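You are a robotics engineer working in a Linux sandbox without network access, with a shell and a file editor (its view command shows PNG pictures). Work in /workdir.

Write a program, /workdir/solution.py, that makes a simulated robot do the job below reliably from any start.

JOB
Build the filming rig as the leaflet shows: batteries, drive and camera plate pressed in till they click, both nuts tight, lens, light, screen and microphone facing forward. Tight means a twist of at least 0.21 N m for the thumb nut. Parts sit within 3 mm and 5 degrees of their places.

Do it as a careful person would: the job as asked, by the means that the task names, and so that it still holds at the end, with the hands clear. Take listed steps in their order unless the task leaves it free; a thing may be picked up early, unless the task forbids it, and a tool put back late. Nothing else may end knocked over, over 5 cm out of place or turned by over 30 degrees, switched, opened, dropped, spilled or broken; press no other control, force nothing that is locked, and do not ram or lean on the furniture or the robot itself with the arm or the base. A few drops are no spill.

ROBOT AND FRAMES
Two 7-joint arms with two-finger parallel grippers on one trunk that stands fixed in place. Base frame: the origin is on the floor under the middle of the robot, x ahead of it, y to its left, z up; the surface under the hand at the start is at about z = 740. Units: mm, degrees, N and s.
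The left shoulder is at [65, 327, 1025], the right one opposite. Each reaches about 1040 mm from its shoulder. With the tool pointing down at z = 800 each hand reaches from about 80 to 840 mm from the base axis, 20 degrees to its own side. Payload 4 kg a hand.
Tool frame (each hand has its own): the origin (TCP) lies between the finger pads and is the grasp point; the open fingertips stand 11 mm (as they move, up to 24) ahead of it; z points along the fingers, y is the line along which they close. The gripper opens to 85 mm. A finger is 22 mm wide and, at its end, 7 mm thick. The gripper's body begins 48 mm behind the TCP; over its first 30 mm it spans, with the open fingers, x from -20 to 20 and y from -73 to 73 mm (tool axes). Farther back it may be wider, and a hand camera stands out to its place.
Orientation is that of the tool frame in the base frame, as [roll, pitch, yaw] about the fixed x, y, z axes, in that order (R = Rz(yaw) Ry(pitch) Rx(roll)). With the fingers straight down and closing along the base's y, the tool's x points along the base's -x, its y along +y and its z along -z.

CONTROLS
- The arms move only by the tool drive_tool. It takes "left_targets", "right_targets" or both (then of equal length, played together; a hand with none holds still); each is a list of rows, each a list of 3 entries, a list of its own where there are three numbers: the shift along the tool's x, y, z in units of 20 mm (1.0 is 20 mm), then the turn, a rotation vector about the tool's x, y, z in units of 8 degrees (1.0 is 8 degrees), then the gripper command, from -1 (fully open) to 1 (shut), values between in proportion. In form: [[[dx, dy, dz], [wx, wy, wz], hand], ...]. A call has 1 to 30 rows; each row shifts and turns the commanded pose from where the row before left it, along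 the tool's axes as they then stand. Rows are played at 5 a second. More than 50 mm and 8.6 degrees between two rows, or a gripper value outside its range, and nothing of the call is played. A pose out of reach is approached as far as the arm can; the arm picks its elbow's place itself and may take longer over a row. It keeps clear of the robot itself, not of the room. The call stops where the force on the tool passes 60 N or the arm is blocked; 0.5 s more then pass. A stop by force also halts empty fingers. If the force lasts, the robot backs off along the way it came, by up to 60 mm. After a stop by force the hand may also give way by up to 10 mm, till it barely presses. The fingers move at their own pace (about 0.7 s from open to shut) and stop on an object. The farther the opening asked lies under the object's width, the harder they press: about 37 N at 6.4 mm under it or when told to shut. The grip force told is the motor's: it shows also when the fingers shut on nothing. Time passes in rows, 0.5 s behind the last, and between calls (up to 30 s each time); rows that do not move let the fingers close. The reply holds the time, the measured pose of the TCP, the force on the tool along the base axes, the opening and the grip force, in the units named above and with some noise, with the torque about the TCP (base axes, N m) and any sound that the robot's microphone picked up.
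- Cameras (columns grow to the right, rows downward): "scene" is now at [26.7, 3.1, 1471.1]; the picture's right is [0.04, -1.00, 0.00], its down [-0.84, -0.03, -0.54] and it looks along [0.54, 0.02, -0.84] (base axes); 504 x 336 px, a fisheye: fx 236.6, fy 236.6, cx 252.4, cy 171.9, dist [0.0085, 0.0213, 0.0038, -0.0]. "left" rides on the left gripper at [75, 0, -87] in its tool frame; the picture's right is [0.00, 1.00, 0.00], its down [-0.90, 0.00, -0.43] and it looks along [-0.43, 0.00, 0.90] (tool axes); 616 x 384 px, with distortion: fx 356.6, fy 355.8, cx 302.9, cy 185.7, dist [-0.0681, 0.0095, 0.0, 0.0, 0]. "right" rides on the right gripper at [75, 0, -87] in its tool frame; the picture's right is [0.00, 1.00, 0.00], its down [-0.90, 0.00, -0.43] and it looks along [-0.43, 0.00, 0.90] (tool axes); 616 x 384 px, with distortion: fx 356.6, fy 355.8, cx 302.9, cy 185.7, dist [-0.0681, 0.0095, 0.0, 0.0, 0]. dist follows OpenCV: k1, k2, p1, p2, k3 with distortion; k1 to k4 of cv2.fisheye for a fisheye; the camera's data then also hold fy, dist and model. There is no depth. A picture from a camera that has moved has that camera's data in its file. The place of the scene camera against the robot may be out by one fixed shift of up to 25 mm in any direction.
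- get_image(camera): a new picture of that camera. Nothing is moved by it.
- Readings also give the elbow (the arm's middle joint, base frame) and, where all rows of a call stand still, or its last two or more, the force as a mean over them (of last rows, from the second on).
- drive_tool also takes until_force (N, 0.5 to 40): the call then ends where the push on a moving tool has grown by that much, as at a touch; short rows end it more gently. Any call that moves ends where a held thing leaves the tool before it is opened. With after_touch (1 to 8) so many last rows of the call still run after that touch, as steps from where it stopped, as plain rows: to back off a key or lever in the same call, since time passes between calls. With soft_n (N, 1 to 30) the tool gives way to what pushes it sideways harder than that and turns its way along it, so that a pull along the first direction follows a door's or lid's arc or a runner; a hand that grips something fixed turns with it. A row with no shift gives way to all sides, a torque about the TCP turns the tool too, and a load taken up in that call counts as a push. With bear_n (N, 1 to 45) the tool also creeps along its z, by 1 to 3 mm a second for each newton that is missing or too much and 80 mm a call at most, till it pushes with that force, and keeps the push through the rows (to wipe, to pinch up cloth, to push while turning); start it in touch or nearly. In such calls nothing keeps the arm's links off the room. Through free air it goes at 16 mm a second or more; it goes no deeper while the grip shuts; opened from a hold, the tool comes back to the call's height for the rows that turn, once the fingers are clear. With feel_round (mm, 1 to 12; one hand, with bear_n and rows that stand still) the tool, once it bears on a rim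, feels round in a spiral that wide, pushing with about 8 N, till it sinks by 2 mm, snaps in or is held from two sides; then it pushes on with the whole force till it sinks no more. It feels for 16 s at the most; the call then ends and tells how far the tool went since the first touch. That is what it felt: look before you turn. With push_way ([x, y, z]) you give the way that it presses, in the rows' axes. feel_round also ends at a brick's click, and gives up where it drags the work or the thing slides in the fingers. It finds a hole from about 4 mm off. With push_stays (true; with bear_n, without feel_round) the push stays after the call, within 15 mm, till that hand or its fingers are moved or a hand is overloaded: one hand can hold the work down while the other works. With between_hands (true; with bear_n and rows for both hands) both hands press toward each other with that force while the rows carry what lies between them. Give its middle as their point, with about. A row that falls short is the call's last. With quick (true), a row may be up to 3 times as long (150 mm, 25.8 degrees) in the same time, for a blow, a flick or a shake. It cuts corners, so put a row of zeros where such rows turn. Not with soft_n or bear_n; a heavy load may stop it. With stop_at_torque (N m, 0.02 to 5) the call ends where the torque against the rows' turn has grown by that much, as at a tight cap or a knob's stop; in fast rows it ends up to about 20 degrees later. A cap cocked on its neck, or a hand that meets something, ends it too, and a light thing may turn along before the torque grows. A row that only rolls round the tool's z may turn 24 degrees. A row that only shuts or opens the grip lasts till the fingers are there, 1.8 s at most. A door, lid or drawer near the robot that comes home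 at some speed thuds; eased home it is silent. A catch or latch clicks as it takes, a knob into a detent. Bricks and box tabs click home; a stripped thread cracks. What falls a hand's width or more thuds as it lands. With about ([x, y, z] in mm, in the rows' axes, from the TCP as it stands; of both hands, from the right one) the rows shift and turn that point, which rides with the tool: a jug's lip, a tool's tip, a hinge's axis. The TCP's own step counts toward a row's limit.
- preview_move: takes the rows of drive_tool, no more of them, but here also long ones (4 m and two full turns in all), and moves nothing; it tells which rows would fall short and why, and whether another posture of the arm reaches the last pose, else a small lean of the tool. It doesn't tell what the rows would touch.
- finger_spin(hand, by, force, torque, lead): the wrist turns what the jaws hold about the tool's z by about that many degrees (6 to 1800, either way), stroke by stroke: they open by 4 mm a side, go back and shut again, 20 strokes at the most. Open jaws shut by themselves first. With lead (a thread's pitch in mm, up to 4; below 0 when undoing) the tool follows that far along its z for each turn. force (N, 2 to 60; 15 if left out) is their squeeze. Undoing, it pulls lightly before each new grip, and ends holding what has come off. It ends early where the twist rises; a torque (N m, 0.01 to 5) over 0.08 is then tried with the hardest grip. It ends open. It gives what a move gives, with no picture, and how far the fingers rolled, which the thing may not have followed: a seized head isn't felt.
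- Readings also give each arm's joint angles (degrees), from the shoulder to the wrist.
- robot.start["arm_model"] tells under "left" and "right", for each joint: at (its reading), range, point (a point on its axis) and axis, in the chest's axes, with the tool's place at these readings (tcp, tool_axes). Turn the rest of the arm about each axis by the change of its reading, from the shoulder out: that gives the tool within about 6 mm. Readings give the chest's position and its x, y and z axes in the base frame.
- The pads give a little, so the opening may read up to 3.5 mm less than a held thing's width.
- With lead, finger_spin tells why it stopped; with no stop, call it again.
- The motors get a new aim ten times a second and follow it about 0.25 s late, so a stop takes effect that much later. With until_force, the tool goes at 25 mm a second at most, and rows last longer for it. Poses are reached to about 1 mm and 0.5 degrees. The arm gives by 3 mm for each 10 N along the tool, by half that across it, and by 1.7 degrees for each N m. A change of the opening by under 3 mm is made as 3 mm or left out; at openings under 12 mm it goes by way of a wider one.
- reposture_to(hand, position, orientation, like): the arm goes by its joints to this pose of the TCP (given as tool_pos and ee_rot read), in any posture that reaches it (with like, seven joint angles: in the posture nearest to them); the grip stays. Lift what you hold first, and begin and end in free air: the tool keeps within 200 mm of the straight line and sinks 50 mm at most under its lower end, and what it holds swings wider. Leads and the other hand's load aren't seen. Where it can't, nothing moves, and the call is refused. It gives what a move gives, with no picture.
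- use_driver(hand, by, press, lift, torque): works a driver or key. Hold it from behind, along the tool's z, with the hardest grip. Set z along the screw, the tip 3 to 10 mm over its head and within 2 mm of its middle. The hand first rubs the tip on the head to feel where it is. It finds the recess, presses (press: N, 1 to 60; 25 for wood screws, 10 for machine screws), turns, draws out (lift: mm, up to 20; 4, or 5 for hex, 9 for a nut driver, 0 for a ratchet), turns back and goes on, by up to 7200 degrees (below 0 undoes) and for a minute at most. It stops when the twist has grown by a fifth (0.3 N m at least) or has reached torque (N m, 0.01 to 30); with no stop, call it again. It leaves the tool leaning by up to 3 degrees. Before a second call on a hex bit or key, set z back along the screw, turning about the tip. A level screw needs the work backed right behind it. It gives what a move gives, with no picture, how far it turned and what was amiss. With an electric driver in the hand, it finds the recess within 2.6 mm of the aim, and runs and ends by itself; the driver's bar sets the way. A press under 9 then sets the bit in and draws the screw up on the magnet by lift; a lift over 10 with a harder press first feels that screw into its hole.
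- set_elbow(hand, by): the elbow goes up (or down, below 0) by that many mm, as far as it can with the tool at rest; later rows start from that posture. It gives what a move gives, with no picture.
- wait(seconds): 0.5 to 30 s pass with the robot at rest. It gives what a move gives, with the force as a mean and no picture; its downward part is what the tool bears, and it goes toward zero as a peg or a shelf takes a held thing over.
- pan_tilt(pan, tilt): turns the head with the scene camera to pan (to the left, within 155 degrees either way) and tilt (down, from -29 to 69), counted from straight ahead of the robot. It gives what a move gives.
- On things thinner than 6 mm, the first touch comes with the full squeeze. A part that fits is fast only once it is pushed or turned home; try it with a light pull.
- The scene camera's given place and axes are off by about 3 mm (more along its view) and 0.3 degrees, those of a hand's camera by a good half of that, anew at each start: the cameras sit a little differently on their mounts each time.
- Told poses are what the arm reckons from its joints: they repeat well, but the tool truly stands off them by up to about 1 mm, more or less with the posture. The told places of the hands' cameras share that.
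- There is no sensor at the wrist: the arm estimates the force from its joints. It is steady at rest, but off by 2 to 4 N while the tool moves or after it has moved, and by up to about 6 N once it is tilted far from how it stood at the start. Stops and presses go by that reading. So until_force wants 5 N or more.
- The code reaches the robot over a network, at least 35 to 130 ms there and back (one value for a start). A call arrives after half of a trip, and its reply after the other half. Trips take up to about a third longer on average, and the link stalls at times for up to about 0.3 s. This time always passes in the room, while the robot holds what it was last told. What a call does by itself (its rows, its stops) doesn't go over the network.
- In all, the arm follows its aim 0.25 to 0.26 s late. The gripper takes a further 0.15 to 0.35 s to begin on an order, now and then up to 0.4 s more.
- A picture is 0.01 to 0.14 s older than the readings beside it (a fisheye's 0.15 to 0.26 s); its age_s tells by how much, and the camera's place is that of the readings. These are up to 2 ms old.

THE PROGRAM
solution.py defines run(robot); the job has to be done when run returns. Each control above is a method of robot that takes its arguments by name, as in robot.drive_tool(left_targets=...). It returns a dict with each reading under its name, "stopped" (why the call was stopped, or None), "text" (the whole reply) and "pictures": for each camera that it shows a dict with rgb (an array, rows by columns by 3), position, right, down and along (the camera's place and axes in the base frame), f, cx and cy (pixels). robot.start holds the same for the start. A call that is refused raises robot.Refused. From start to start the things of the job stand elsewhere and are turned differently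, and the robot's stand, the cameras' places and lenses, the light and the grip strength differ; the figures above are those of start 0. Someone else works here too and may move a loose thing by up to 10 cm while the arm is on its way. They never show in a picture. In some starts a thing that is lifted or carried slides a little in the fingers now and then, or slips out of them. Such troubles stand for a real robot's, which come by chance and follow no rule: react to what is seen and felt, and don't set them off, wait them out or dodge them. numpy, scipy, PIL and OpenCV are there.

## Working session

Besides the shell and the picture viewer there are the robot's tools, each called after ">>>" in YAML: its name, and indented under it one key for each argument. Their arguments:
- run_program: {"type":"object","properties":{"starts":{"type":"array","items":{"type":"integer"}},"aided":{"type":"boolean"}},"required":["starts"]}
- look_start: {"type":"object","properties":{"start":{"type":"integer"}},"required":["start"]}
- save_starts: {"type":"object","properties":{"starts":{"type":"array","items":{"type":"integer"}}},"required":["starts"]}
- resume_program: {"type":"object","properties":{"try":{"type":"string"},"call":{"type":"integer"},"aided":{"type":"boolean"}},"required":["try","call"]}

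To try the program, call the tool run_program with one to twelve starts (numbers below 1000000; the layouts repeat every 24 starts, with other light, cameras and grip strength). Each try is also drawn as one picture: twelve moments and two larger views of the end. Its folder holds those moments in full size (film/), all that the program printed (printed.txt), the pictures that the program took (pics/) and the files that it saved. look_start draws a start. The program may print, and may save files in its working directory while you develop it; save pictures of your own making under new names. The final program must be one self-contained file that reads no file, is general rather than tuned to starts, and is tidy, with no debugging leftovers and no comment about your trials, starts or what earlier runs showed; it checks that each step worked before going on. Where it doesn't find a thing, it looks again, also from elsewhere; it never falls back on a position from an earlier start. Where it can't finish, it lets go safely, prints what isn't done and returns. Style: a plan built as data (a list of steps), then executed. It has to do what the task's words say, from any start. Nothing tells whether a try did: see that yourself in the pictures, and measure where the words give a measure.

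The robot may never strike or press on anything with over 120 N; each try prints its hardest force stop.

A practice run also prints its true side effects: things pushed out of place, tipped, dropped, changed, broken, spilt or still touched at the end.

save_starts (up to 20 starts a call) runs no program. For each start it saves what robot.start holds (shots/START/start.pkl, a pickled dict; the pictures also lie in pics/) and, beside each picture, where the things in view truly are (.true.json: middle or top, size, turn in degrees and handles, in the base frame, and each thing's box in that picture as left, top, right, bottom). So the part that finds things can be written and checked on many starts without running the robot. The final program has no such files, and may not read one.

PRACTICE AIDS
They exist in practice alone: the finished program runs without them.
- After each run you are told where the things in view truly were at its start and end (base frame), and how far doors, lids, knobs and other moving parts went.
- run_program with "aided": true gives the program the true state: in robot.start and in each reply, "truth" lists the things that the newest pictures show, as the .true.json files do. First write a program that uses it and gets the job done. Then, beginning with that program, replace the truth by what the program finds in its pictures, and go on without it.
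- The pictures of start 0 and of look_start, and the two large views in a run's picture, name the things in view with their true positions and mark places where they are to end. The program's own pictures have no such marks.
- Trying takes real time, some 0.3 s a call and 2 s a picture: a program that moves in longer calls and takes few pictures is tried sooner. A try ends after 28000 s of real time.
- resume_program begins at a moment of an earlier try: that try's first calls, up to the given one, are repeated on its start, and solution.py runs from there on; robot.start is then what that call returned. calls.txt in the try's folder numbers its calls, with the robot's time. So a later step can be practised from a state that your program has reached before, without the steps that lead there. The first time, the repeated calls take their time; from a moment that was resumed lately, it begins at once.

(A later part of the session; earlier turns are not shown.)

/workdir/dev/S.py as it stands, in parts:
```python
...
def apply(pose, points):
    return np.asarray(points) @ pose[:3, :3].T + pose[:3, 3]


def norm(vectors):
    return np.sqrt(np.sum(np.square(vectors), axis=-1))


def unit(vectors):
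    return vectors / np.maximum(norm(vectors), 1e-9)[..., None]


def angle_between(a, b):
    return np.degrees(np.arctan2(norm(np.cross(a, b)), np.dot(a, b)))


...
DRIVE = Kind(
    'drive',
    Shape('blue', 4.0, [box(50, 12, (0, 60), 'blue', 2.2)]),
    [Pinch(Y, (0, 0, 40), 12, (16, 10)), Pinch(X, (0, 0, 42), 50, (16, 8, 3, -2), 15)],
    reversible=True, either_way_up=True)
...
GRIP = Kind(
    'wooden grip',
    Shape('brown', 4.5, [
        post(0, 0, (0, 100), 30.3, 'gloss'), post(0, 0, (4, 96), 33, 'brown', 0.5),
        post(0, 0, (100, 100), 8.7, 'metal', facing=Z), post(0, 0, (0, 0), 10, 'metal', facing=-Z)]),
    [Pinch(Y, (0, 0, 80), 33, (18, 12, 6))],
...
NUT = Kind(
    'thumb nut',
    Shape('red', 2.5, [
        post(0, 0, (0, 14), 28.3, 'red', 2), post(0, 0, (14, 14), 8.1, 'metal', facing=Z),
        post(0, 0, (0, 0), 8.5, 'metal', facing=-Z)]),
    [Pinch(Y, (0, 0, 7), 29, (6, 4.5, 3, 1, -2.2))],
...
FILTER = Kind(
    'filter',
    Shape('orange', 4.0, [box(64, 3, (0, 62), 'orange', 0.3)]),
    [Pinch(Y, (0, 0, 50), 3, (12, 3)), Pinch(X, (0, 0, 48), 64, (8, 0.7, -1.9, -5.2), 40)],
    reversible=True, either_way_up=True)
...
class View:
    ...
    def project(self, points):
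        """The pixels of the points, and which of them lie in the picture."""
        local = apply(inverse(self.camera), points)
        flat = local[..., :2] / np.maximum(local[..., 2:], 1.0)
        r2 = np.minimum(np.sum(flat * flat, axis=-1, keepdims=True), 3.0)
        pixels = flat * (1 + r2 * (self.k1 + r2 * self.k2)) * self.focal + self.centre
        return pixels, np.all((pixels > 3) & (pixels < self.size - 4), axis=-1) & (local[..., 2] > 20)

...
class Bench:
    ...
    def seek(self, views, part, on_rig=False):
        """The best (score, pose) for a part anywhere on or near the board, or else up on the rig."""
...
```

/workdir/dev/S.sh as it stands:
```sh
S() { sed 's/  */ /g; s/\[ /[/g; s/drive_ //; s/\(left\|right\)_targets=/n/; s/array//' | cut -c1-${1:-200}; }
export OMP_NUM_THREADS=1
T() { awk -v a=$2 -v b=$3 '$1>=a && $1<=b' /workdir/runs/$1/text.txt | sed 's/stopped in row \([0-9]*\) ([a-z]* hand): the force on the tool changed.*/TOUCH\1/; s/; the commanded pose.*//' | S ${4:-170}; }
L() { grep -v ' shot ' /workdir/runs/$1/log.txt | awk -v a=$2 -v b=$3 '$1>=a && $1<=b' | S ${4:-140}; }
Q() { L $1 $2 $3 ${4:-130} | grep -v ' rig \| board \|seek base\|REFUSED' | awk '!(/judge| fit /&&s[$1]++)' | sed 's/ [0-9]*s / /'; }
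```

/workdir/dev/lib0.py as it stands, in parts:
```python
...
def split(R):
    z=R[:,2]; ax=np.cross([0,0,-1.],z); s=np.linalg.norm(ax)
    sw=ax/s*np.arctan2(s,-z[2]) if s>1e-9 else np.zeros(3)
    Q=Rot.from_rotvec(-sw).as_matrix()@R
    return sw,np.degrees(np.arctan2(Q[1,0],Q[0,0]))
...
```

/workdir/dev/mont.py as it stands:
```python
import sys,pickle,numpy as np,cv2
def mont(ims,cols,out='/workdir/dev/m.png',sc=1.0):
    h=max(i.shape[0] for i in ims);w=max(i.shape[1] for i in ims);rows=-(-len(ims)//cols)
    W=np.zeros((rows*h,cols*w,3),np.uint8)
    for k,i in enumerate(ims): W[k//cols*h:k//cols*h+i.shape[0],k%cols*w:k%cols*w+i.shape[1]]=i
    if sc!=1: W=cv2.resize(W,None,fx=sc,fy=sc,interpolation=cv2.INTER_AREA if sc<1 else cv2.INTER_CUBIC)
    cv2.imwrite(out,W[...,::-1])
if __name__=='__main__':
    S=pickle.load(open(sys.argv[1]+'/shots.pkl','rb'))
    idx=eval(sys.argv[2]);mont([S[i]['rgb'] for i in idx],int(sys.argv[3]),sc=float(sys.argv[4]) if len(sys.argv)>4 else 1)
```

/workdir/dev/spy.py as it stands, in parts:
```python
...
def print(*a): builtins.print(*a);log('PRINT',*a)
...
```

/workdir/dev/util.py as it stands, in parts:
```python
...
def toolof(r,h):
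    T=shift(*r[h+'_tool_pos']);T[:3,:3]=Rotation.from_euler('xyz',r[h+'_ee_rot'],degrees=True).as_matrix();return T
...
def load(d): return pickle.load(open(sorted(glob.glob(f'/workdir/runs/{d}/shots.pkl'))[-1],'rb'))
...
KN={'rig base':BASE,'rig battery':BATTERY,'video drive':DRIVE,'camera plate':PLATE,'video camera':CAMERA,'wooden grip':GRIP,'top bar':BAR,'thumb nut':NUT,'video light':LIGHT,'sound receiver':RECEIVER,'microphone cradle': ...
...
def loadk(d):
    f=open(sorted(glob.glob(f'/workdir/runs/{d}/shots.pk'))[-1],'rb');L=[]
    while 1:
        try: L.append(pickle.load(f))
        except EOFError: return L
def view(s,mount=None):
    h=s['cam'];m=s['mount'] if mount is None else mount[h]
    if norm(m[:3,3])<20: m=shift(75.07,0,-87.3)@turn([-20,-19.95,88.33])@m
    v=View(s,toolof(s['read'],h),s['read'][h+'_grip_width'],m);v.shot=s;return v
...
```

```bash
cd /workdir/dev; source S.sh; python3 - <<'EOF'
import pickle,glob
for f in sorted(glob.glob('/workdir/runs/0[12]*/end.pkl')):
    for t in pickle.load(open(f,'rb')) or []:
        if t['name']=='video camera' and t['centre'][2]==815: print(f[14:-8],t['tilt'],t['foot_top_z'])
EOF
T 021_start114 197 216 200 | grep -v look; echo; T 016_start73 196 201 200; echo; T 020_start101 297 303 200; echo; grep -n 'STEP' ../runs/021_start116/log.txt | sed -n 4,5p
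```

```text
011_start52 0 [779.0, 851.0]
015_start63 0 [779.0, 851.0]
015_start65 0 [779.0, 851.0]
016_start73 0 [779.0, 851.0]
020_start101 0 [779.0, 851.0]
197 391.2 click_in>push_home>set_opening l n2 [460.4 66.6 796.9] [-179.9 -0.4 -88.6] F [-1.2 0.4 -0.4] w 37.9 [32 40 -1 98 1 40 54] 4
198 392.7 click_in>push_home>bear_down l n4 bear_n=22.0 [460.7 66.6 796.6] [-179.8 -0.5 -88.7] F [-7. 4.8 22.9] w 37.9 [31 40 -1 98 1 40 54] 4
199 394.1 click_in>push_home>bear_down l n4 bear_n=44.0 [460.7 65.7 790.6] [180. -0.4 -88.6] F [-11. 6.8 39.1] w 37.9 [31 41 -1 98 1 39 54] heard: snap 4
200 396.4 click_in>let_go>set_opening l n2 [461.1 65.7 791.7] [-179.9 -0.4 -88.6] F [-1.8 -0.3 0.6] w 46.8 [31 41 -1 98 1 39 54] heard: pop 5
201 397.6 click_in>inspect l n3 [460.3 65.9 831.2] [-179.9 -0.5 -88.6] F [-1.2 0. -0.7] w 46.8 [31 37 -2 97 1 45 54] 1
202 398.4 click_in>inspect l n1 [460.6 66.4 851.4] [-179.9 -0.5 -88.6] F [-0.9 -0.7 -1.2] w 46.8 [31 35 -2 96 1 48 54] 1
203 399.5 click_in>inspect>set_opening l n2 [460.6 66.3 851.6] [-179.9 -0.5 -88.6] F [-0.8 -0.7 -1.1] w 46.8 [31 35 -2 96 1 48 54] 1
209 408.5 click_in>press_top>touch_top>poise>reach_over>fly_over>swing_to>reposture l repost [461. 65.9 958.2] [179.9 0.1 1.5] F [-1.4 0.4 -0.4] w 46.8 [33 27 0 87 0 65 -34] 3
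210 410.1 click_in>press_top>touch_top>poise>reach_over>set_opening l n2 [460.9 66. 958.1] [179.9 0.1 1.5] F [-1.5 0.4 -0.4] w 0.0 [33 27 0 87 0 65 -34] 1
211 411.8 click_in>press_top>touch_top>poise>reach_over>come_down l n5 [461.5 67.2 822.3] [-179.9 0.1 1.5] F [0.4 0.4 0.8] w 0.0 [33 38 0 97 0 44 -34] 1
212 414.3 click_in>press_top>touch_top l n8 until_force=7.0 [460.9 67. 802.9] [-179.9 0. 1.5] F [0.2 0.2 1.5] w 0.0 [33 40 0 98 0 41 -34] TOUCH8
213 415.7 click_in>press_top>bear_down l n4 bear_n=22.0 [461.1 66.7 802.6] [-179.9 -0.1 1.4] F [-4.8 4. 21.8] w 0.0 [33 40 0 98 0 41 -34] 4
214 417.1 click_in>press_top>bear_down l n4 bear_n=44.0 [460.5 67.1 801.7] [-180. -0.2 1.4] F [-10.9 8.7 44.4] w 0.0 [33 40 0 98 0 41 -34] heard: snap 4
215 418.5 click_in>press_top>bear_down l n4 bear_n=44.0 [460.6 67.1 801.7] [-180. -0.2 1.4] F [-10.9 8.7 44.3] w 0.0 [33 40 0 98 0 41 -34] 4
216 420.4 take>climb l n5 [461.1 66.6 935.7] [-179.9 -0.1 1.5] F [-2.4 0.9 -0.8] w 0.0 [33 28 0 89 0 61 -34] 3

196 357.9 click_in>set_opening r n2 [472.5 -96.4 795.5] [180. 0. 89.6] F [0. 0.3 0. ] w 38.0 [28 40 -1 99 1 40 58] 3
197 359.3 click_in>bear_down r n4 bear_n=22.0 [473.1 -96.2 795.3] [179.9 -0.1 89.5] F [-4.2 -3.1 22.9] w 38.0 [28 40 -1 99 1 39 58] 3
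198 360.6 click_in>bear_down r n4 bear_n=44.0 [472.7 -95.7 790.7] [-180. 0. 89.8] F [-10. -6.3 41.2] w 38.0 [28 41 -1 99 1 39 58] heard: snap 4
199 362.9 click_in>let_go>set_opening r n2 [473.1 -95.6 791.8] [-180. 0. 89.8] F [-0.2 1.1 1.4] w 46.8 [28 40 -1 99 1 39 58] heard: pop 5
200 364.1 click_in>inspect r n3 [472.5 -96.1 829.8] [-180. -0.1 89.8] F [-0.5 0.6 -0.5] w 46.8 [27 36 -2 98 1 44 58] 1
201 364.8 click_in>inspect r n1 [472.7 -96.2 852.2] [-180. -0.1 89.8] F [0.4 0. -0.6] w 46.8 [27 34 -2 97 1 48 58] 1

297 548.7 click_in>push_home l n1 [502.1 -35.5 797.2] [-179.9 -1.3 -97.3] F [-2.3 -1.3 -0.8] w 43.9 [37 49 -1 77 0 51 58] 1
298 550.4 click_in>push_home>set_opening l n2 [502. -35.5 797. ] [-179.9 -1.2 -97.3] F [-2.3 -1.4 -0.6] w 38.0 [37 49 -1 77 0 51 58] 3
299 551.8 click_in>push_home>bear_down l n4 bear_n=22.0 [502.6 -35.7 796.8] [-179.9 -1.3 -97.5] F [-9.1 4.7 22.3] w 38.0 [37 49 -1 77 0 51 58] 4
300 553.2 click_in>push_home>bear_down l n4 bear_n=44.0 [502.1 -36.1 790.3] [-180. -1.2 -97.4] F [-10.3 5.9 41.1] w 38.0 [37 50 -2 77 0 51 57] heard: snap 4
301 555.7 click_in>let_go>set_opening l n2 [502.4 -36.3 791.4] [-180. -1.2 -97.4] F [-2.7 0.3 0.5] w 46.8 [37 50 -2 77 0 51 57] heard: pop 5
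302 556.9 click_in>inspect l n3 [502. -35.4 827.9] [-179.9 -1.2 -97.4] F [-2.3 0. 0.9] w 46.8 [37 47 -2 76 1 55 57] 1
303 557.8 click_in>inspect l n1 [502.9 -36.3 851. ] [-179.9 -1.2 -97.3] F [-0.6 -2.3 0.8] w 46.8 [37 45 -2 74 1 58 57] 1

100:169 356s STEP press in the camera plate
118:206 404s STEP set the camera on its plate
```

```bash
cd /workdir/dev; source S.sh; cd ../runs; grep -ho 'heard: [a-z, ;]*' 0*/text.txt | sort | uniq -c; grep 'heard.*pop' 0*/text.txt | awk '{print $1,$3}' | sed 's/\/text.txt//'; echo; grep -h 'heard.*snap' 0{16,18,20,21}*/text.txt | awk '{print $3}' | sort | uniq -c; Q 018_start81 140 290 | head -24; T 018_start81 140 290 150 | grep 'bear\|heard\|lower'
```

```text
     15 heard: pop 
      4 heard: snap
    281 heard: snap 
    132 heard: thud 
      1 heard: thud, thud 
      1 heard: thud, thud fingers rolled
      1 heard: thud, thud, thud 
011_start52:402 click_in>bear_down
013_start70:205 click_in>let_go>set_opening
014_start54:97 insert>fly_over
015_start63:228 click_in>let_go>set_opening
015_start65:397 click_in>let_go>set_opening
016_start73:199 click_in>let_go>set_opening
020_start101:301 click_in>let_go>set_opening
020_start104:1655 insert>settle
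020_start104:1658 insert>settle
020_start104:1717 insert>settle
020_start104:1796 insert>settle
020_start104:1868 insert>settle
020_start104:1888 insert>settle
021_start114:200 click_in>let_go>set_opening
021_start118:259 click_in>let_go>set_opening

     88 click_in>bear_down
      1 click_in>let_go>set_opening
     13 click_in>press_top>bear_down
     75 click_in>push_home>bear_down
      1 insert>come_down
      1 insert>lower>bear_down
      4 insert>settle
144 judge drive 0.57 [734.8 -179.5 777.4] 0 err [-0.2 0.5 -0.6] yaw 0.1 tilt 0.0/0
151 PRINT press in the drive: stopped in row 5 (right hand): the held thing left the tool; the commanded pose is now the meas
196 seek drive 0.51 (([724.8, -148.8, 760.8]), 79) err [0.8 0.2 -0.2] yaw -0.4 tilt 79.3/101 2s
196 plan drive 6 184.0 right (50, 37, 60, 19, 35, 66) 0.4s
196 plan drive 68 174.4 right (50, 37, 60, 19, 35, 66) 0.2s
204 judge drive 0.6 [724.5 -148.3 760.6] 80 err [0.5 0.7 -0.4] yaw -0.0 tilt 79.5/101
214 held drive 0.59 0.71 [-0.7 -0. 0.1] [0. 0.6 0. ] err [-0.1 0.6 -0.6] yaw 0.6 tilt 0.6/180
217 SLID drive 0.59 0.66 [-0.4 0. -1.8] [0. -7.2 0. ] err [-3.8 1. -0.9] yaw 0.5 tilt 7.2/180
221 held drive 0.63 0.68 [0.1 0.1 0.2] [-0. 0.2 0. ] err [-4.1 -0.5 -1.1] yaw 0.1 tilt 0.4/173
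224 plan drive 6 11.5 left (12, 0.0, 0, 0, 0, 28) 0.0s
234 judge drive 0.58 [674. 224.9 777.4] 0 err [0. -0.1 -0.6] yaw -0.7 tilt 0.0/180
234 plan drive 6 11.5 left (12, 0.0, 0, 0, 0, 28) 0.1s
243 judge drive 0.57 [673.9 224.7 777.5] 0 err [-0.1 -0.3 -0.5] yaw -0.5 tilt 0.0/180
253 held drive 0.61 0.62 [-0.1 -0. 0.1] [0.2 -0.1 -0. ] err [0.3 -0.2 -0. ] yaw 0.4 tilt 0.1/180
256 held drive 0.64 0.65 [0.1 0. 0. ] [0.1 0.2 0. ] err [-0.3 0. 0. ] yaw 0.4 tilt 0.2/180
260 lower True 0.0 [0. 0.1 -0.1]
273 fit click_in>inspect drive 0.6 [-0.4 -0.1 0.5] [0.1 -0.1 0.8] err [0.4 -0.4 0.3] yaw 0.3 tilt 0.2/180
280 press_top 0.3 False
280 STEP press in the camera plate
280 plan camera plate 6 42.4 left (38, 0.0, 0, 0, 8, 54) 0.5s
290 judge camera plate 0.56 [608.2 122.2 758.1] 0 err [0.2 0.2 0.1] yaw -0.5 tilt 0.0/0
260 498.6 insert>lower l n9 until_force=7.0 [509.3 -4.8 811.3] [179.9 -0.3 -101.6] F [-0.5 -0.6 0.4] w 12.0 [36 47 0 79 0 52 65] TOUCH9
261 500.1 click_in>bear_down l n4 bear_n=22.0 [509.6 -5. 811.1] [179.8 -0.2 -101.5] F [-6.3 5.2 21.2] w 12.0 [36 47 0 79 0 53 64] 3
262 501.4 click_in>bear_down l n4 bear_n=44.0 [509.5 -5.5 807.6] [180. -0.4 -101.5] F [-11. 7.8 37.1] w 12.0 [35 47 0 79 0 52 64] 4
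263 502.9 click_in>bear_down l n4 bear_n=44.0 [509.1 -6.4 800.7] [180. -0.5 -101.5] F [-12.7 8.7 38.3] w 12.0 [35 48 -1 79 0 51 64] 4
264 519.6 click_in>bear_down l n4 bear_n=44.0 feel_round=2 [509.1 -6.6 800.2] [179.7 -0.3 -100.9] F [-5.2 5. 7.7] w 12.0 [35 48 -2 79 1 52 63] the lef
278 538.8 click_in>press_top>bear_down l n4 bear_n=22.0 [510.6 -4.8 848.1] [-179.7 -0.2 -56.3] F [-3.6 5.2 22.5] w 0.0 [36 44 0 77 0 57 19] 3
279 540.2 click_in>press_top>bear_down l n4 bear_n=44.0 [512.9 -5.4 848.3] [-179.5 -0.4 -56.5] F [-7.9 9.2 44.9] w 0.0 [36 44 0 77 1 57 19] 4
280 541.6 click_in>press_top>bear_down l n4 bear_n=44.0 [513.1 -5.5 848.4] [-179.5 -0.4 -56.5] F [-7.4 8.8 43.3] w 0.0 [36 44 0 77 1 57 19] 4
```

```bash
cd /workdir/dev; source S.sh; cd ../runs; grep 'heard.*snap' 0{16,18,20,21}*/text.txt | grep 'insert>\|let_go' | awk '{print $1,$3}' | sed 's/\/text.txt//'; T 018_start81 255 260 150; echo; Q 020_start100 160 216 | grep -v plan | tail -9; T 020_start100 104 216 140 | grep 'bear\|heard\|lower'; echo; T 011_start52 399 405 150; echo; T 014_start54 92 97 150; cd ../dev; cat > t.py <<'EOF'
from util import *
for run,a,b in (('018_start81',265,292),('020_start100',200,225)):
    for s in loadk(run):
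        if a<s['n']<b: print(s['n'],[t for t in s['truth'] if t['name']=='video drive'])
for d in sorted(glob.glob('/workdir/runs/0[12]*/end.pkl')):
    for t in pickle.load(open(d,'rb')) or []:
        if t['tilt']>150: print(d[14:-8],t['name'],t['centre'][2],t['tilt'],end=' | ')
EOF
python3 t.py
```

```text
018_start91:129 insert>lower>bear_down
020_start104:1656 insert>settle
020_start104:1716 insert>settle
020_start104:1795 insert>settle
020_start104:1867 insert>settle
020_start104:1884 insert>come_down
020_start105:168 click_in>let_go>set_opening
255 492.8 insert>check_approach>look>look l n1 [508.8 -5.1 844.7] [-180. -0.3 -101.6] F [-0.1 0. -2.5] w 12.0 [36 44 0 78 0 57 65] 1
257 494.3 insert>settle l n1 [508.6 -4.9 832. ] [179.9 -0.3 -101.6] F [-0.9 0.7 -1.3] w 12.0 [36 45 0 78 0 55 65] 1
258 495.1 insert>settle l n1 [509.6 -4.9 833.4] [-180. -0.3 -101.1] F [-1.7 0.4 -2.3] w 12.0 [36 45 0 78 0 55 64] 1
259 495.9 insert>settle l n1 [509.3 -4.8 831.9] [179.9 -0.3 -101.7] F [-0.7 0.1 -1.2] w 12.0 [36 45 0 78 0 55 65] 1
260 498.6 insert>lower l n9 until_force=7.0 [509.3 -4.8 811.3] [179.9 -0.3 -101.6] F [-0.5 -0.6 0.4] w 12.0 [36 47 0 79 0 52 65] TOUCH9

180 SLID drive 0.5 0.53 [-7.7 -0.3 2.4] [-0.1 -5.3 -0. ] err [0.1 0.5 -10.5] yaw -0.1 tilt 5.4/180
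183 SLID drive 0.53 0.53 [0.4 -0. 2.4] [-0. -3. -0.] err [0. 2.5 -10.7] yaw -0.1 tilt 3.2/175
186 SLID drive 0.54 0.59 [-0.4 0. -0.4] [-0. 2.6 -0.1] err [-0.1 3.2 -10.4] yaw -0.1 tilt 2.7/171
189 held drive 0.56 0.56 [-0. -0. -0.] [-0. 0. -0.1] err [0.5 2.7 -10.4] yaw -0.1 tilt 0.1/174
192 SLID drive 0.48 0.47 [-1.8 0. 1.2] [-0. 1.9 -0.1] err [-1. 3.8 -12.6] yaw -0.0 tilt 2.0/174
195 held drive 0.52 0.55 [1.8 -0. -0.9] [-0. -1.7 -0. ] err [0.3 2.5 -10.7] yaw 0.0 tilt 1.7/176
198 held drive 0.47 0.53 [-0.7 -0. -0.3] [0. 1.5 -0.1] err [-1.8 3.3 -10.7] yaw 0.3 tilt 1.4/174
202 lower True 0.0 [0.1 1. -4.8]
214 fit click_in>inspect drive 0.53 [-0.6 1.2 0.2] [-0.2 -0.1 0.4] err [0.4 -0. -0.5] yaw 0.1 tilt 0.3/180
116 260.0 r n7 [566.8 -71. 979.9] [179.9 0.1 89.2] F [0.8 -1.9 1. ] w 69.6 [26 38 -1 63 1 78 61] heard: thud 3
202 405.0 insert>lower r n9 until_force=7.0 [584.4 -185.5 808.8] [-178.2 -79.3 88.7] F [-1.1 -0.7 2.7] w 12.0 [-22 74 -9 78 -63 82 150] 3

399 845.6 click_in>bear_down l n4 bear_n=22.0 [516.4 -90.9 796.8] [180. 0.6 -90. ] F [-6.4 3.6 21. ] w 37.8 [41 56 -2 63 2 61 45] 4
400 846.7 click_in>bear_down l n3 until_force=7.0 [516.5 -90.9 796.7] [180. 0.6 -90.1] F [-8.4 5.8 27.2] w 37.8 [41 56 -2 62 2 61 45] 3
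401 848.0 click_in>bear_down l n4 bear_n=44.0 [516.5 -91.8 790.7] [180. 0.5 -90. ] F [-12.8 8.5 38.1] w 37.8 [41 56 -2 63 2 60 45] heard: snap 4
402 849.2 click_in>bear_down l n3 until_force=7.0 [517. -91.8 792. ] [179.9 0.8 -90. ] F [-2. -0.8 3.9] w 37.8 [41 56 -2 62 2 61 45] TOUCH3
403 850.5 click_in>let_go>set_opening l n2 [516.7 -90. 790.6] [-179.9 1.2 -89.5] F [-0.2 -1. 0.4] w 46.8 [42 56 -1 63 2 61 45] 2
404 852.5 take>fly_over>climb l n7 [517.6 -89.9 957.5] [179.9 1.3 -89.6] F [-0.4 -1.3 1. ] w 46.8 [41 48 -2 48 3 84 45] 1
405 855.8 take>fly_over>swing_to l repost [528.4 343.3 958. ] [179.9 -0.2 6.6] F [0.3 -2.9 0.8] w 46.8 [0 25 1 89 0 64 -4] 2

92 215.3 insert>lower r n4 until_force=7.0 [481.2 52.4 806.4] [179.8 -14.6 90. ] F [-1.6 1.2 1.9] w 36.0 [35 44 0 90 -18 38 67] TOUCH4
93 232.5 insert>lower>bear_down r n4 bear_n=18 feel_round=2 [480.9 52.4 806.4] [179.4 -15. 91. ] F [3.5 1.7 4.3] w 36.0 [34 44 -2 90 -17 37 68] the ri
94 233.7 insert>lower r n3 until_force=7.0 [480.9 52.4 806.3] [179.3 -15.1 91. ] F [-0.3 -0.2 0.8] w 36.0 [34 44 -2 90 -17 37 68] TOUCH3
95 250.8 insert>lower>bear_down r n4 bear_n=18 feel_round=4 [481.1 52.1 806.3] [179.6 -15.8 89.6] F [-8.4 7.6 10.4] w 36.0 [32 44 -4 91 -16 36 66] the
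96 251.9 insert>lower r n3 until_force=7.0 [481.1 52.3 806.2] [179.6 -15.7 89.7] F [-1.4 1.7 1.7] w 36.0 [32 44 -4 91 -15 36 66] TOUCH3
97 253.9 insert>fly_over r n7 [481.4 50.8 983.1] [179.9 -14.7 90. ] F [-1.8 1.2 -0.2] w 36.0 [33 31 -3 77 -11 62 58] heard: pop 3
270 [{'name': 'video drive', 'centre': [509.0, -5.0, 794.0], 'size': [50.0, 12.0, 60.0], 'yaw': 79.0, 'tilt': 180, 'foot_top_z': [764.0, 824.0]}]
273 [{'name': 'video drive', 'centre': [509.0, -5.0, 794.0], 'size': [50.0, 12.0, 60.0], 'yaw': 79.0, 'tilt': 180, 'foot_top_z': [764.0, 824.0]}]
286 [{'name': 'video drive', 'centre': [509.0, -5.0, 794.0], 'size': [50.0, 12.0, 60.0], 'yaw': 79.0, 'tilt': 180, 'foot_top_z': [764.0, 824.0]}]
290 [{'name': 'video drive', 'centre': [509.0, -5.0, 794.0], 'size': [50.0, 12.0, 60.0], 'yaw': 79.0, 'tilt': 180, 'foot_top_z': [764.0, 824.0]}]
207 [{'name': 'video drive', 'centre': [585.0, -175.0, 794.0], 'size': [50.0, 12.0, 60.0], 'yaw': 90.0, 'tilt': 180, 'foot_top_z': [764.0, 824.0]}]
211 [{'name': 'video drive', 'centre': [585.0, -175.0, 794.0], 'size': [50.0, 12.0, 60.0], 'yaw': 90.0, 'tilt': 180, 'foot_top_z': [764.0, 824.0]}]
214 [{'name': 'video drive', 'centre': [585.0, -175.0, 794.0], 'size': [50.0, 12.0, 60.0], 'yaw': 90.0, 'tilt': 180, 'foot_top_z': [764.0, 824.0]}]
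010_start34 wooden grip 798.0 180 | 013_start61 rig battery 761.0 180 | 014_start54 camera plate 758.0 159 | 015_start60 video drive 794.0 180 | 015_start64 sound receiver 776.0 180 | 015_start65 wooden grip 814.0 180 | 015_start65 warm filter 929.0 180 | 015_start65 video drive 794.0 180 | 016_start82 wooden grip 814.0 180 | 018_start81 video drive 794.0 180 | 018_start87 wooden grip 814.0 180 | 019_start91 warm filter 929.0 180 | 020_start100 video drive 794.0 180 | 020_start105 wooden grip 814.0 180 | 020_start106 wooden grip 814.0 180 | 020_start106 warm filter 929.0 180 | 020_start97 warm filter 929.0 180 | 020_start98 warm filter 929.0 180 | 020_start99 warm filter 929.0 180 | 021_start110 warm filter 929.0 180 | 021_start113 wooden grip 814.0 180 | 
```

```bash
cd /workdir/dev; source S.sh; cat > t.py <<'EOF'
from util import *
D=[]
for d in sorted(glob.glob('/workdir/runs/01[568]_*')+glob.glob('/workdir/runs/02[01]_*')):
    run=d.split('/')[-1]
    for s in loadk(run):
        if 'survey' in s['where']: continue
        for t in s['truth']:
            K=KN.get(t['name'])
            if K in(DRIVE,GRIP,FILTER,NUT) and K.name.split()[-1] in s['tag'] and norm(np.array(s['position'])-t['centre'])<330:
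                D.append((run,K.name,t,s))
pickle.dump(D,open('/tmp/ends.pk','wb'))
import collections
print(collections.Counter((k,round(t['tilt']/90)) for r,k,t,s in D))
print({r for r,k,t,s in D if k=='thumb nut' and t['tilt']>120})
EOF
python3 t.py; ls -la /tmp/ends.pk; cat > t2.py <<'EOF'
from util import *
D=pickle.load(open('/tmp/ends.pk','rb'));I=[]
def crop(s,p,r,size=240):
    v=view(s);px,ok=v.project(p)
    if not ok: return None
    k=size/2/(r*356/norm(v.eye-p));return cv2.warpAffine(v.rgb,np.array([[k,0,size/2-k*px[0]],[0,k,size/2-k*px[1]]]),(size,size),flags=cv2.INTER_CUBIC)
for name,r in (('drive',32),('wooden grip',19),('filter',38)):
    for tl in (0,180):
        L=[];seen=set()
        for run,k,t,s in sorted(D,key=lambda a:norm(np.array(a[3]['position'])-a[2]['centre'])):
            if k==name and abs(t['tilt']-tl)<4 and run not in seen and s['read'][s['cam']+'_grip_width']>38:
                im=crop(s,np.array(t['centre'])+Z*t['size'][2]/2,r)
                if im is not None: L.append(im);seen.add(run)
            if len(L)==3: break
        I+=(L+[np.zeros((240,240,3),np.uint8)]*3)[:3]
mont(I,6)
EOF
python3 t2.py
```

```text
-rw-r--r-- 1 agent agent 1806264124 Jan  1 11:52 /tmp/ends.pkbash: 13492 Killed                     python3 t.py
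Traceback (most recent call last):
  File "/workdir/dev/t2.py", line 2, in <module>
    D=pickle.load(open('/tmp/ends.pk','rb'));I=[]
EOFError: Ran out of input
```

View /workdir/dev/m.png

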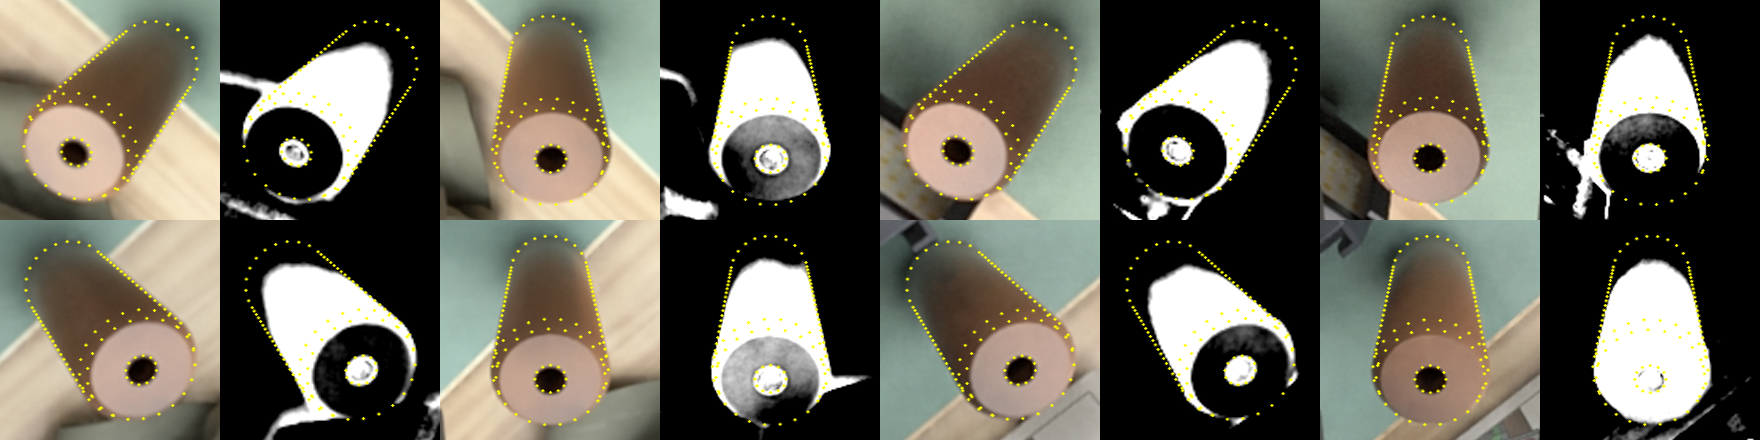

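```bash
cd /workdir/dev; source S.sh; rm /tmp/ends.pk; cat >> util.py <<'EOF'
def index(pat):
    "light index of all shots (no pixels); full(s) loads the picture"
    import os
    for d in sorted(glob.glob('/workdir/runs/'+pat)):
        if not os.path.exists(d+'/shots.pk'): continue
        if not os.path.exists(d+'/index.pk'):
            f=open(d+'/shots.pk','rb');L=[]
            while 1:
                o=f.tell()
                try: s=pickle.load(f)
                except EOFError: break
                del s['rgb'];s.update(run=d.split('/')[-1],offset=o);L.append(s)
            pickle.dump(L,open(d+'/index.pk','wb'))
        yield from pickle.load(open(d+'/index.pk','rb'))
def full(s):
    f=open(f"/workdir/runs/{s['run']}/shots.pk",'rb');f.seek(s['offset']);return pickle.load(f)
def crop(s,p,r,size=240):
    v=view(s);px,ok=v.project(p)
    if not ok: return None
    k=size/2/(r*356/norm(v.eye-p));return cv2.warpAffine(v.rgb,np.array([[k,0,size/2-k*px[0]],[0,k,size/2-k*px[1]]]),(size,size),flags=cv2.INTER_CUBIC)
EOF
cat > t2.py <<'EOF'
from util import *
import collections
D=[(s['run'],KN[t['name']].name,t,s) for s in index('0[12]*') if s['run']>'015' and 'survey' not in s['where'] for t in s['truth'] if KN.get(t['name']) in(DRIVE,GRIP,FILTER,NUT) and KN[t['name']].name.split()[-1] in s['tag']]
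print({r for r,k,t,s in D if k=='thumb nut' and t['tilt']>120});I=[]
for name,r in (('drive',32),('wooden grip',19),('filter',38)):
    for tl in (0,180):
        L=[];seen=set()
        for run,k,t,s in sorted(D,key=lambda a:norm(np.array(a[3]['position'])-a[2]['centre'])):
            if k==name and abs(t['tilt']-tl)<4 and run not in seen and s['read'][s['cam']+'_grip_width']>38:
                im=crop(full(s),np.array(t['centre'])+Z*t['size'][2]/2,r)
                if im is not None: L.append(im);seen.add(run)
            if len(L)==3: break
        I+=(L+[np.zeros((240,240,3),np.uint8)]*3)[:3]
mont(I,6)
EOF
python3 t2.py && echo drawn
```

```text
set()
drawn
```

View /workdir/dev/m.png

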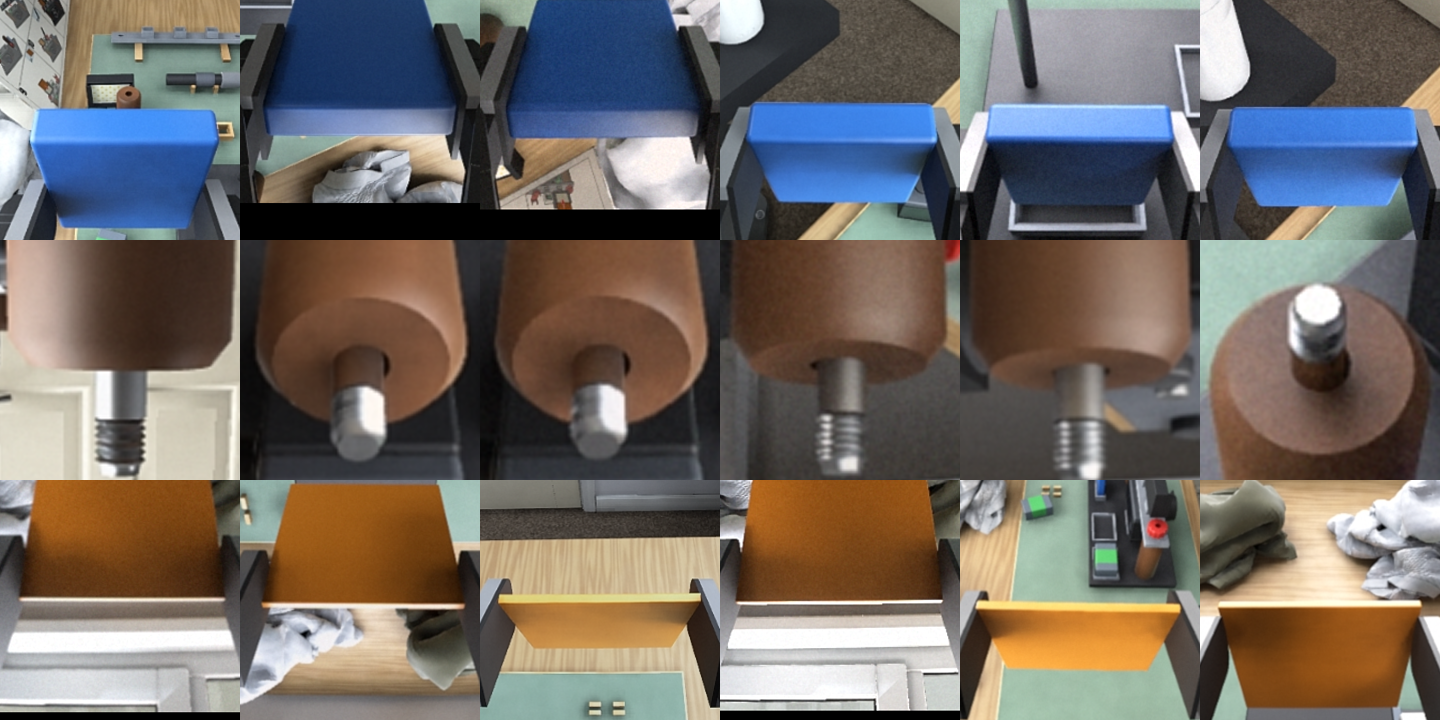

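```bash
cd /workdir/dev; source S.sh; cat > t2.py <<'EOF'
from util import *
D=[(s['run'],t,s) for s in index('0[12]*') if s['run']>'011' for t in s['truth'] or [] if t['name']=='wooden grip' and t['centre'][2]<805]
I=[]
for tl in (0,180):
    L=[];seen={}
    for run,t,s in sorted(D,key=lambda a:norm(np.array(a[2]['position'])-a[1]['centre'])):
        if abs(t['tilt']-tl)<4 and seen.get(run,0)<2:
            im=crop(full(s),np.array(t['centre'])+Z*50,19)
            if im is not None: L.append(im);seen[run]=seen.get(run,0)+1;print(run,s['n'],end=' ')
        if len(L)==6: break
    I+=(L+[np.zeros((240,240,3),np.uint8)]*6)[:6]
S=pickle.load(open('/workdir/runs/006_start0/shots.pkl','rb'))
for k in (29,33,22,26,57,61):
    im=S[k]['rgb'];I.append(cv2.resize(im[72:312,188:428] if k in(33,26,61) else im[144:384,188:428],(240,240)))
mont(I,6)
EOF
python3 t2.py && echo drawn
```

```text
018_start81 112 013_start57 112 020_start105 294 011_start49 271 011_start52 515 018_start91 267 drawn
```

View /workdir/dev/m.png

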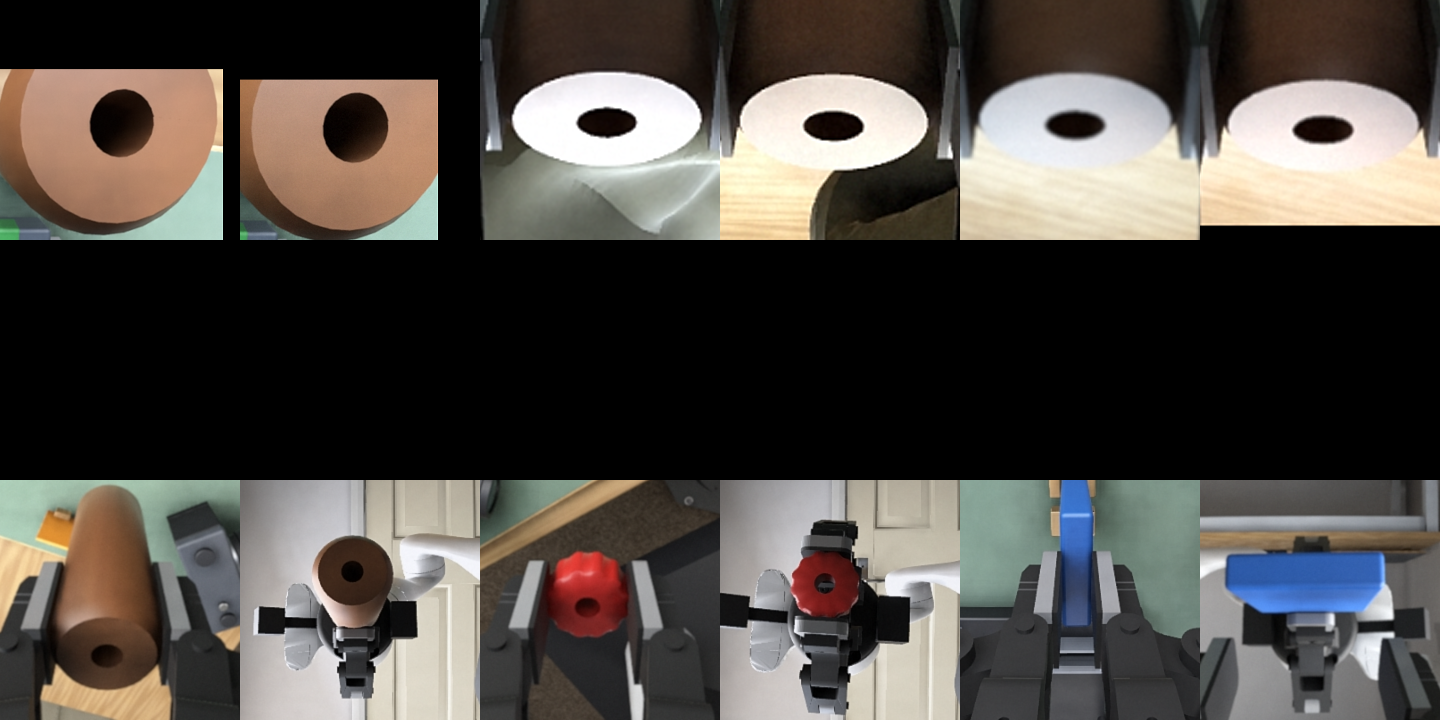

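```bash
cd /workdir/dev; source S.sh; cat > t2.py <<'EOF'
from util import *
for run,S in itertools.groupby(index('0[12]*'),lambda s:s['run']):
    S=list(S)
    if run<'011': continue
    for i,s in enumerate(S):
        if s['where']!='take>look': continue
        tool=toolof(s['read'],s['cam']);T=[t for t in s['truth'] or [] if KN.get(t['name']) in(GRIP,DRIVE,FILTER) and KN[t['name']].name.split()[-1] in s['tag'] and norm(tool[:3,3]-t['centre'])<80]
        if not T or not 50<T[0]['tilt']<130: continue
        t=T[0];K=KN[t['name']];c=np.array(t['centre'])
        P=min([p[1] for p in s['parts'] if p[0]==K.name and p[1] is not None],key=lambda P:norm(apply(P,K.shape.middle)-c));ax=P[:3,2]
        prev=[q for q in S[:i] if q['where']=='take>look' and K.name.split()[-1] in q['tag']]
        if not prev: continue
        q=prev[-1];qt=toolof(q['read'],q['cam']);u=min([u for u in q['truth'] if u['name']==t['name']] or [t],key=lambda u:norm(qt[:3,3]-u['centre']))
        if 50<u['tilt']<130: continue
        e=np.zeros(2)
        for h in S[i+1:]:
            if h['where']=='take>look' or 'survey' in h['where'] or 'inspect' in h['where'] or h['where'].startswith('take'): break
            ht=toolof(h['read'],h['cam'])
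            for w in h['truth']:
                if w['name']==t['name'] and norm(ht[:3,3]-w['centre'])<90: e+=[abs(angle_between(ht[:3,:3]@tool[:3,:3].T@ax*g,Z)-w['tilt']) for g in(1,-1)]
        if abs(e[0]-e[1])<20: continue
        up=ax*(1 if e[0]<e[1] else -1)*(1 if u['tilt']<90 else -1);d=(c-u['centre'])[:2]
        st=[l for l in open(f'/workdir/runs/{run}/text.txt') if q['n']<int(l.split()[0])<s['n'] and ('left the tool' in l or 'thud' in l)]
        sp=np.array(re.findall(r'\[([-\d. ]+)\]',st[0])[0].split(),float) if st else qt[:3,3];d2=(c-sp)[:2]
        print(run[:3],run[9:],K.name[-6:],'nat' if st and 'left the tool' in st[0] else '   ','from pick',round(norm(d)),round(unit(d)@up[:2],1),'from slip',round(norm(d2)),round(unit(d2)@up[:2],1),'h',round(sp[2]-qt[2,3]))
EOF
python3 t2.py
```

```text
015 53 n grip     from pick 329 -0.9 from slip 327 -0.9 h 0
015 54 drive     from pick 208 1.0 from slip 119 0.7 h 186
015 56 drive     from pick 39 -1.0 from slip 124 0.9 h 200
015 56 filter     from pick 66 0.9 from slip 60 -1.0 h 269
015 60 drive     from pick 25 1.0 from slip 25 1.0 h 110
015 60 filter     from pick 28 -0.5 from slip 107 0.9 h 243
015 64 n grip     from pick 533 -1.0 from slip 533 -1.0 h 0
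015 64 filter     from pick 82 0.9 from slip 42 -1.0 h 243
015 65 drive     from pick 49 1.0 from slip 50 1.0 h 111
015 65 n grip     from pick 644 0.6 from slip 645 0.6 h 0
015 65 filter     from pick 21 -0.0 from slip 117 1.0 h 242
016 82 n grip     from pick 290 0.4 from slip 290 0.4 h 0
018 81 drive nat from pick 32 1.0 from slip 32 1.0 h 148
018 91 filter nat from pick 77 1.0 from slip 15 1.0 h 244
019 91 filter nat from pick 140 -0.4 from slip 83 0.2 h 261
020 100 drive     from pick 37 -0.8 from slip 124 0.7 h 185
020 105 n grip     from pick 331 -1.0 from slip 331 -1.0 h 0
020 106 n grip     from pick 290 0.4 from slip 299 0.9 h 182
020 106 filter     from pick 34 1.0 from slip 34 1.0 h 208
020 107 filter     from pick 120 1.0 from slip 57 -1.0 h 294
020 97 filter     from pick 99 1.0 from slip 25 -0.9 h 243
020 98 filter nat from pick 103 1.0 from slip 12 1.0 h 243
020 99 n grip     from pick 621 1.0 from slip 621 1.0 h 0
020 99 filter     from pick 65 0.9 from slip 56 -1.0 h 259
021 113 n grip     from pick 542 -0.1 from slip 542 -0.1 h 0
```

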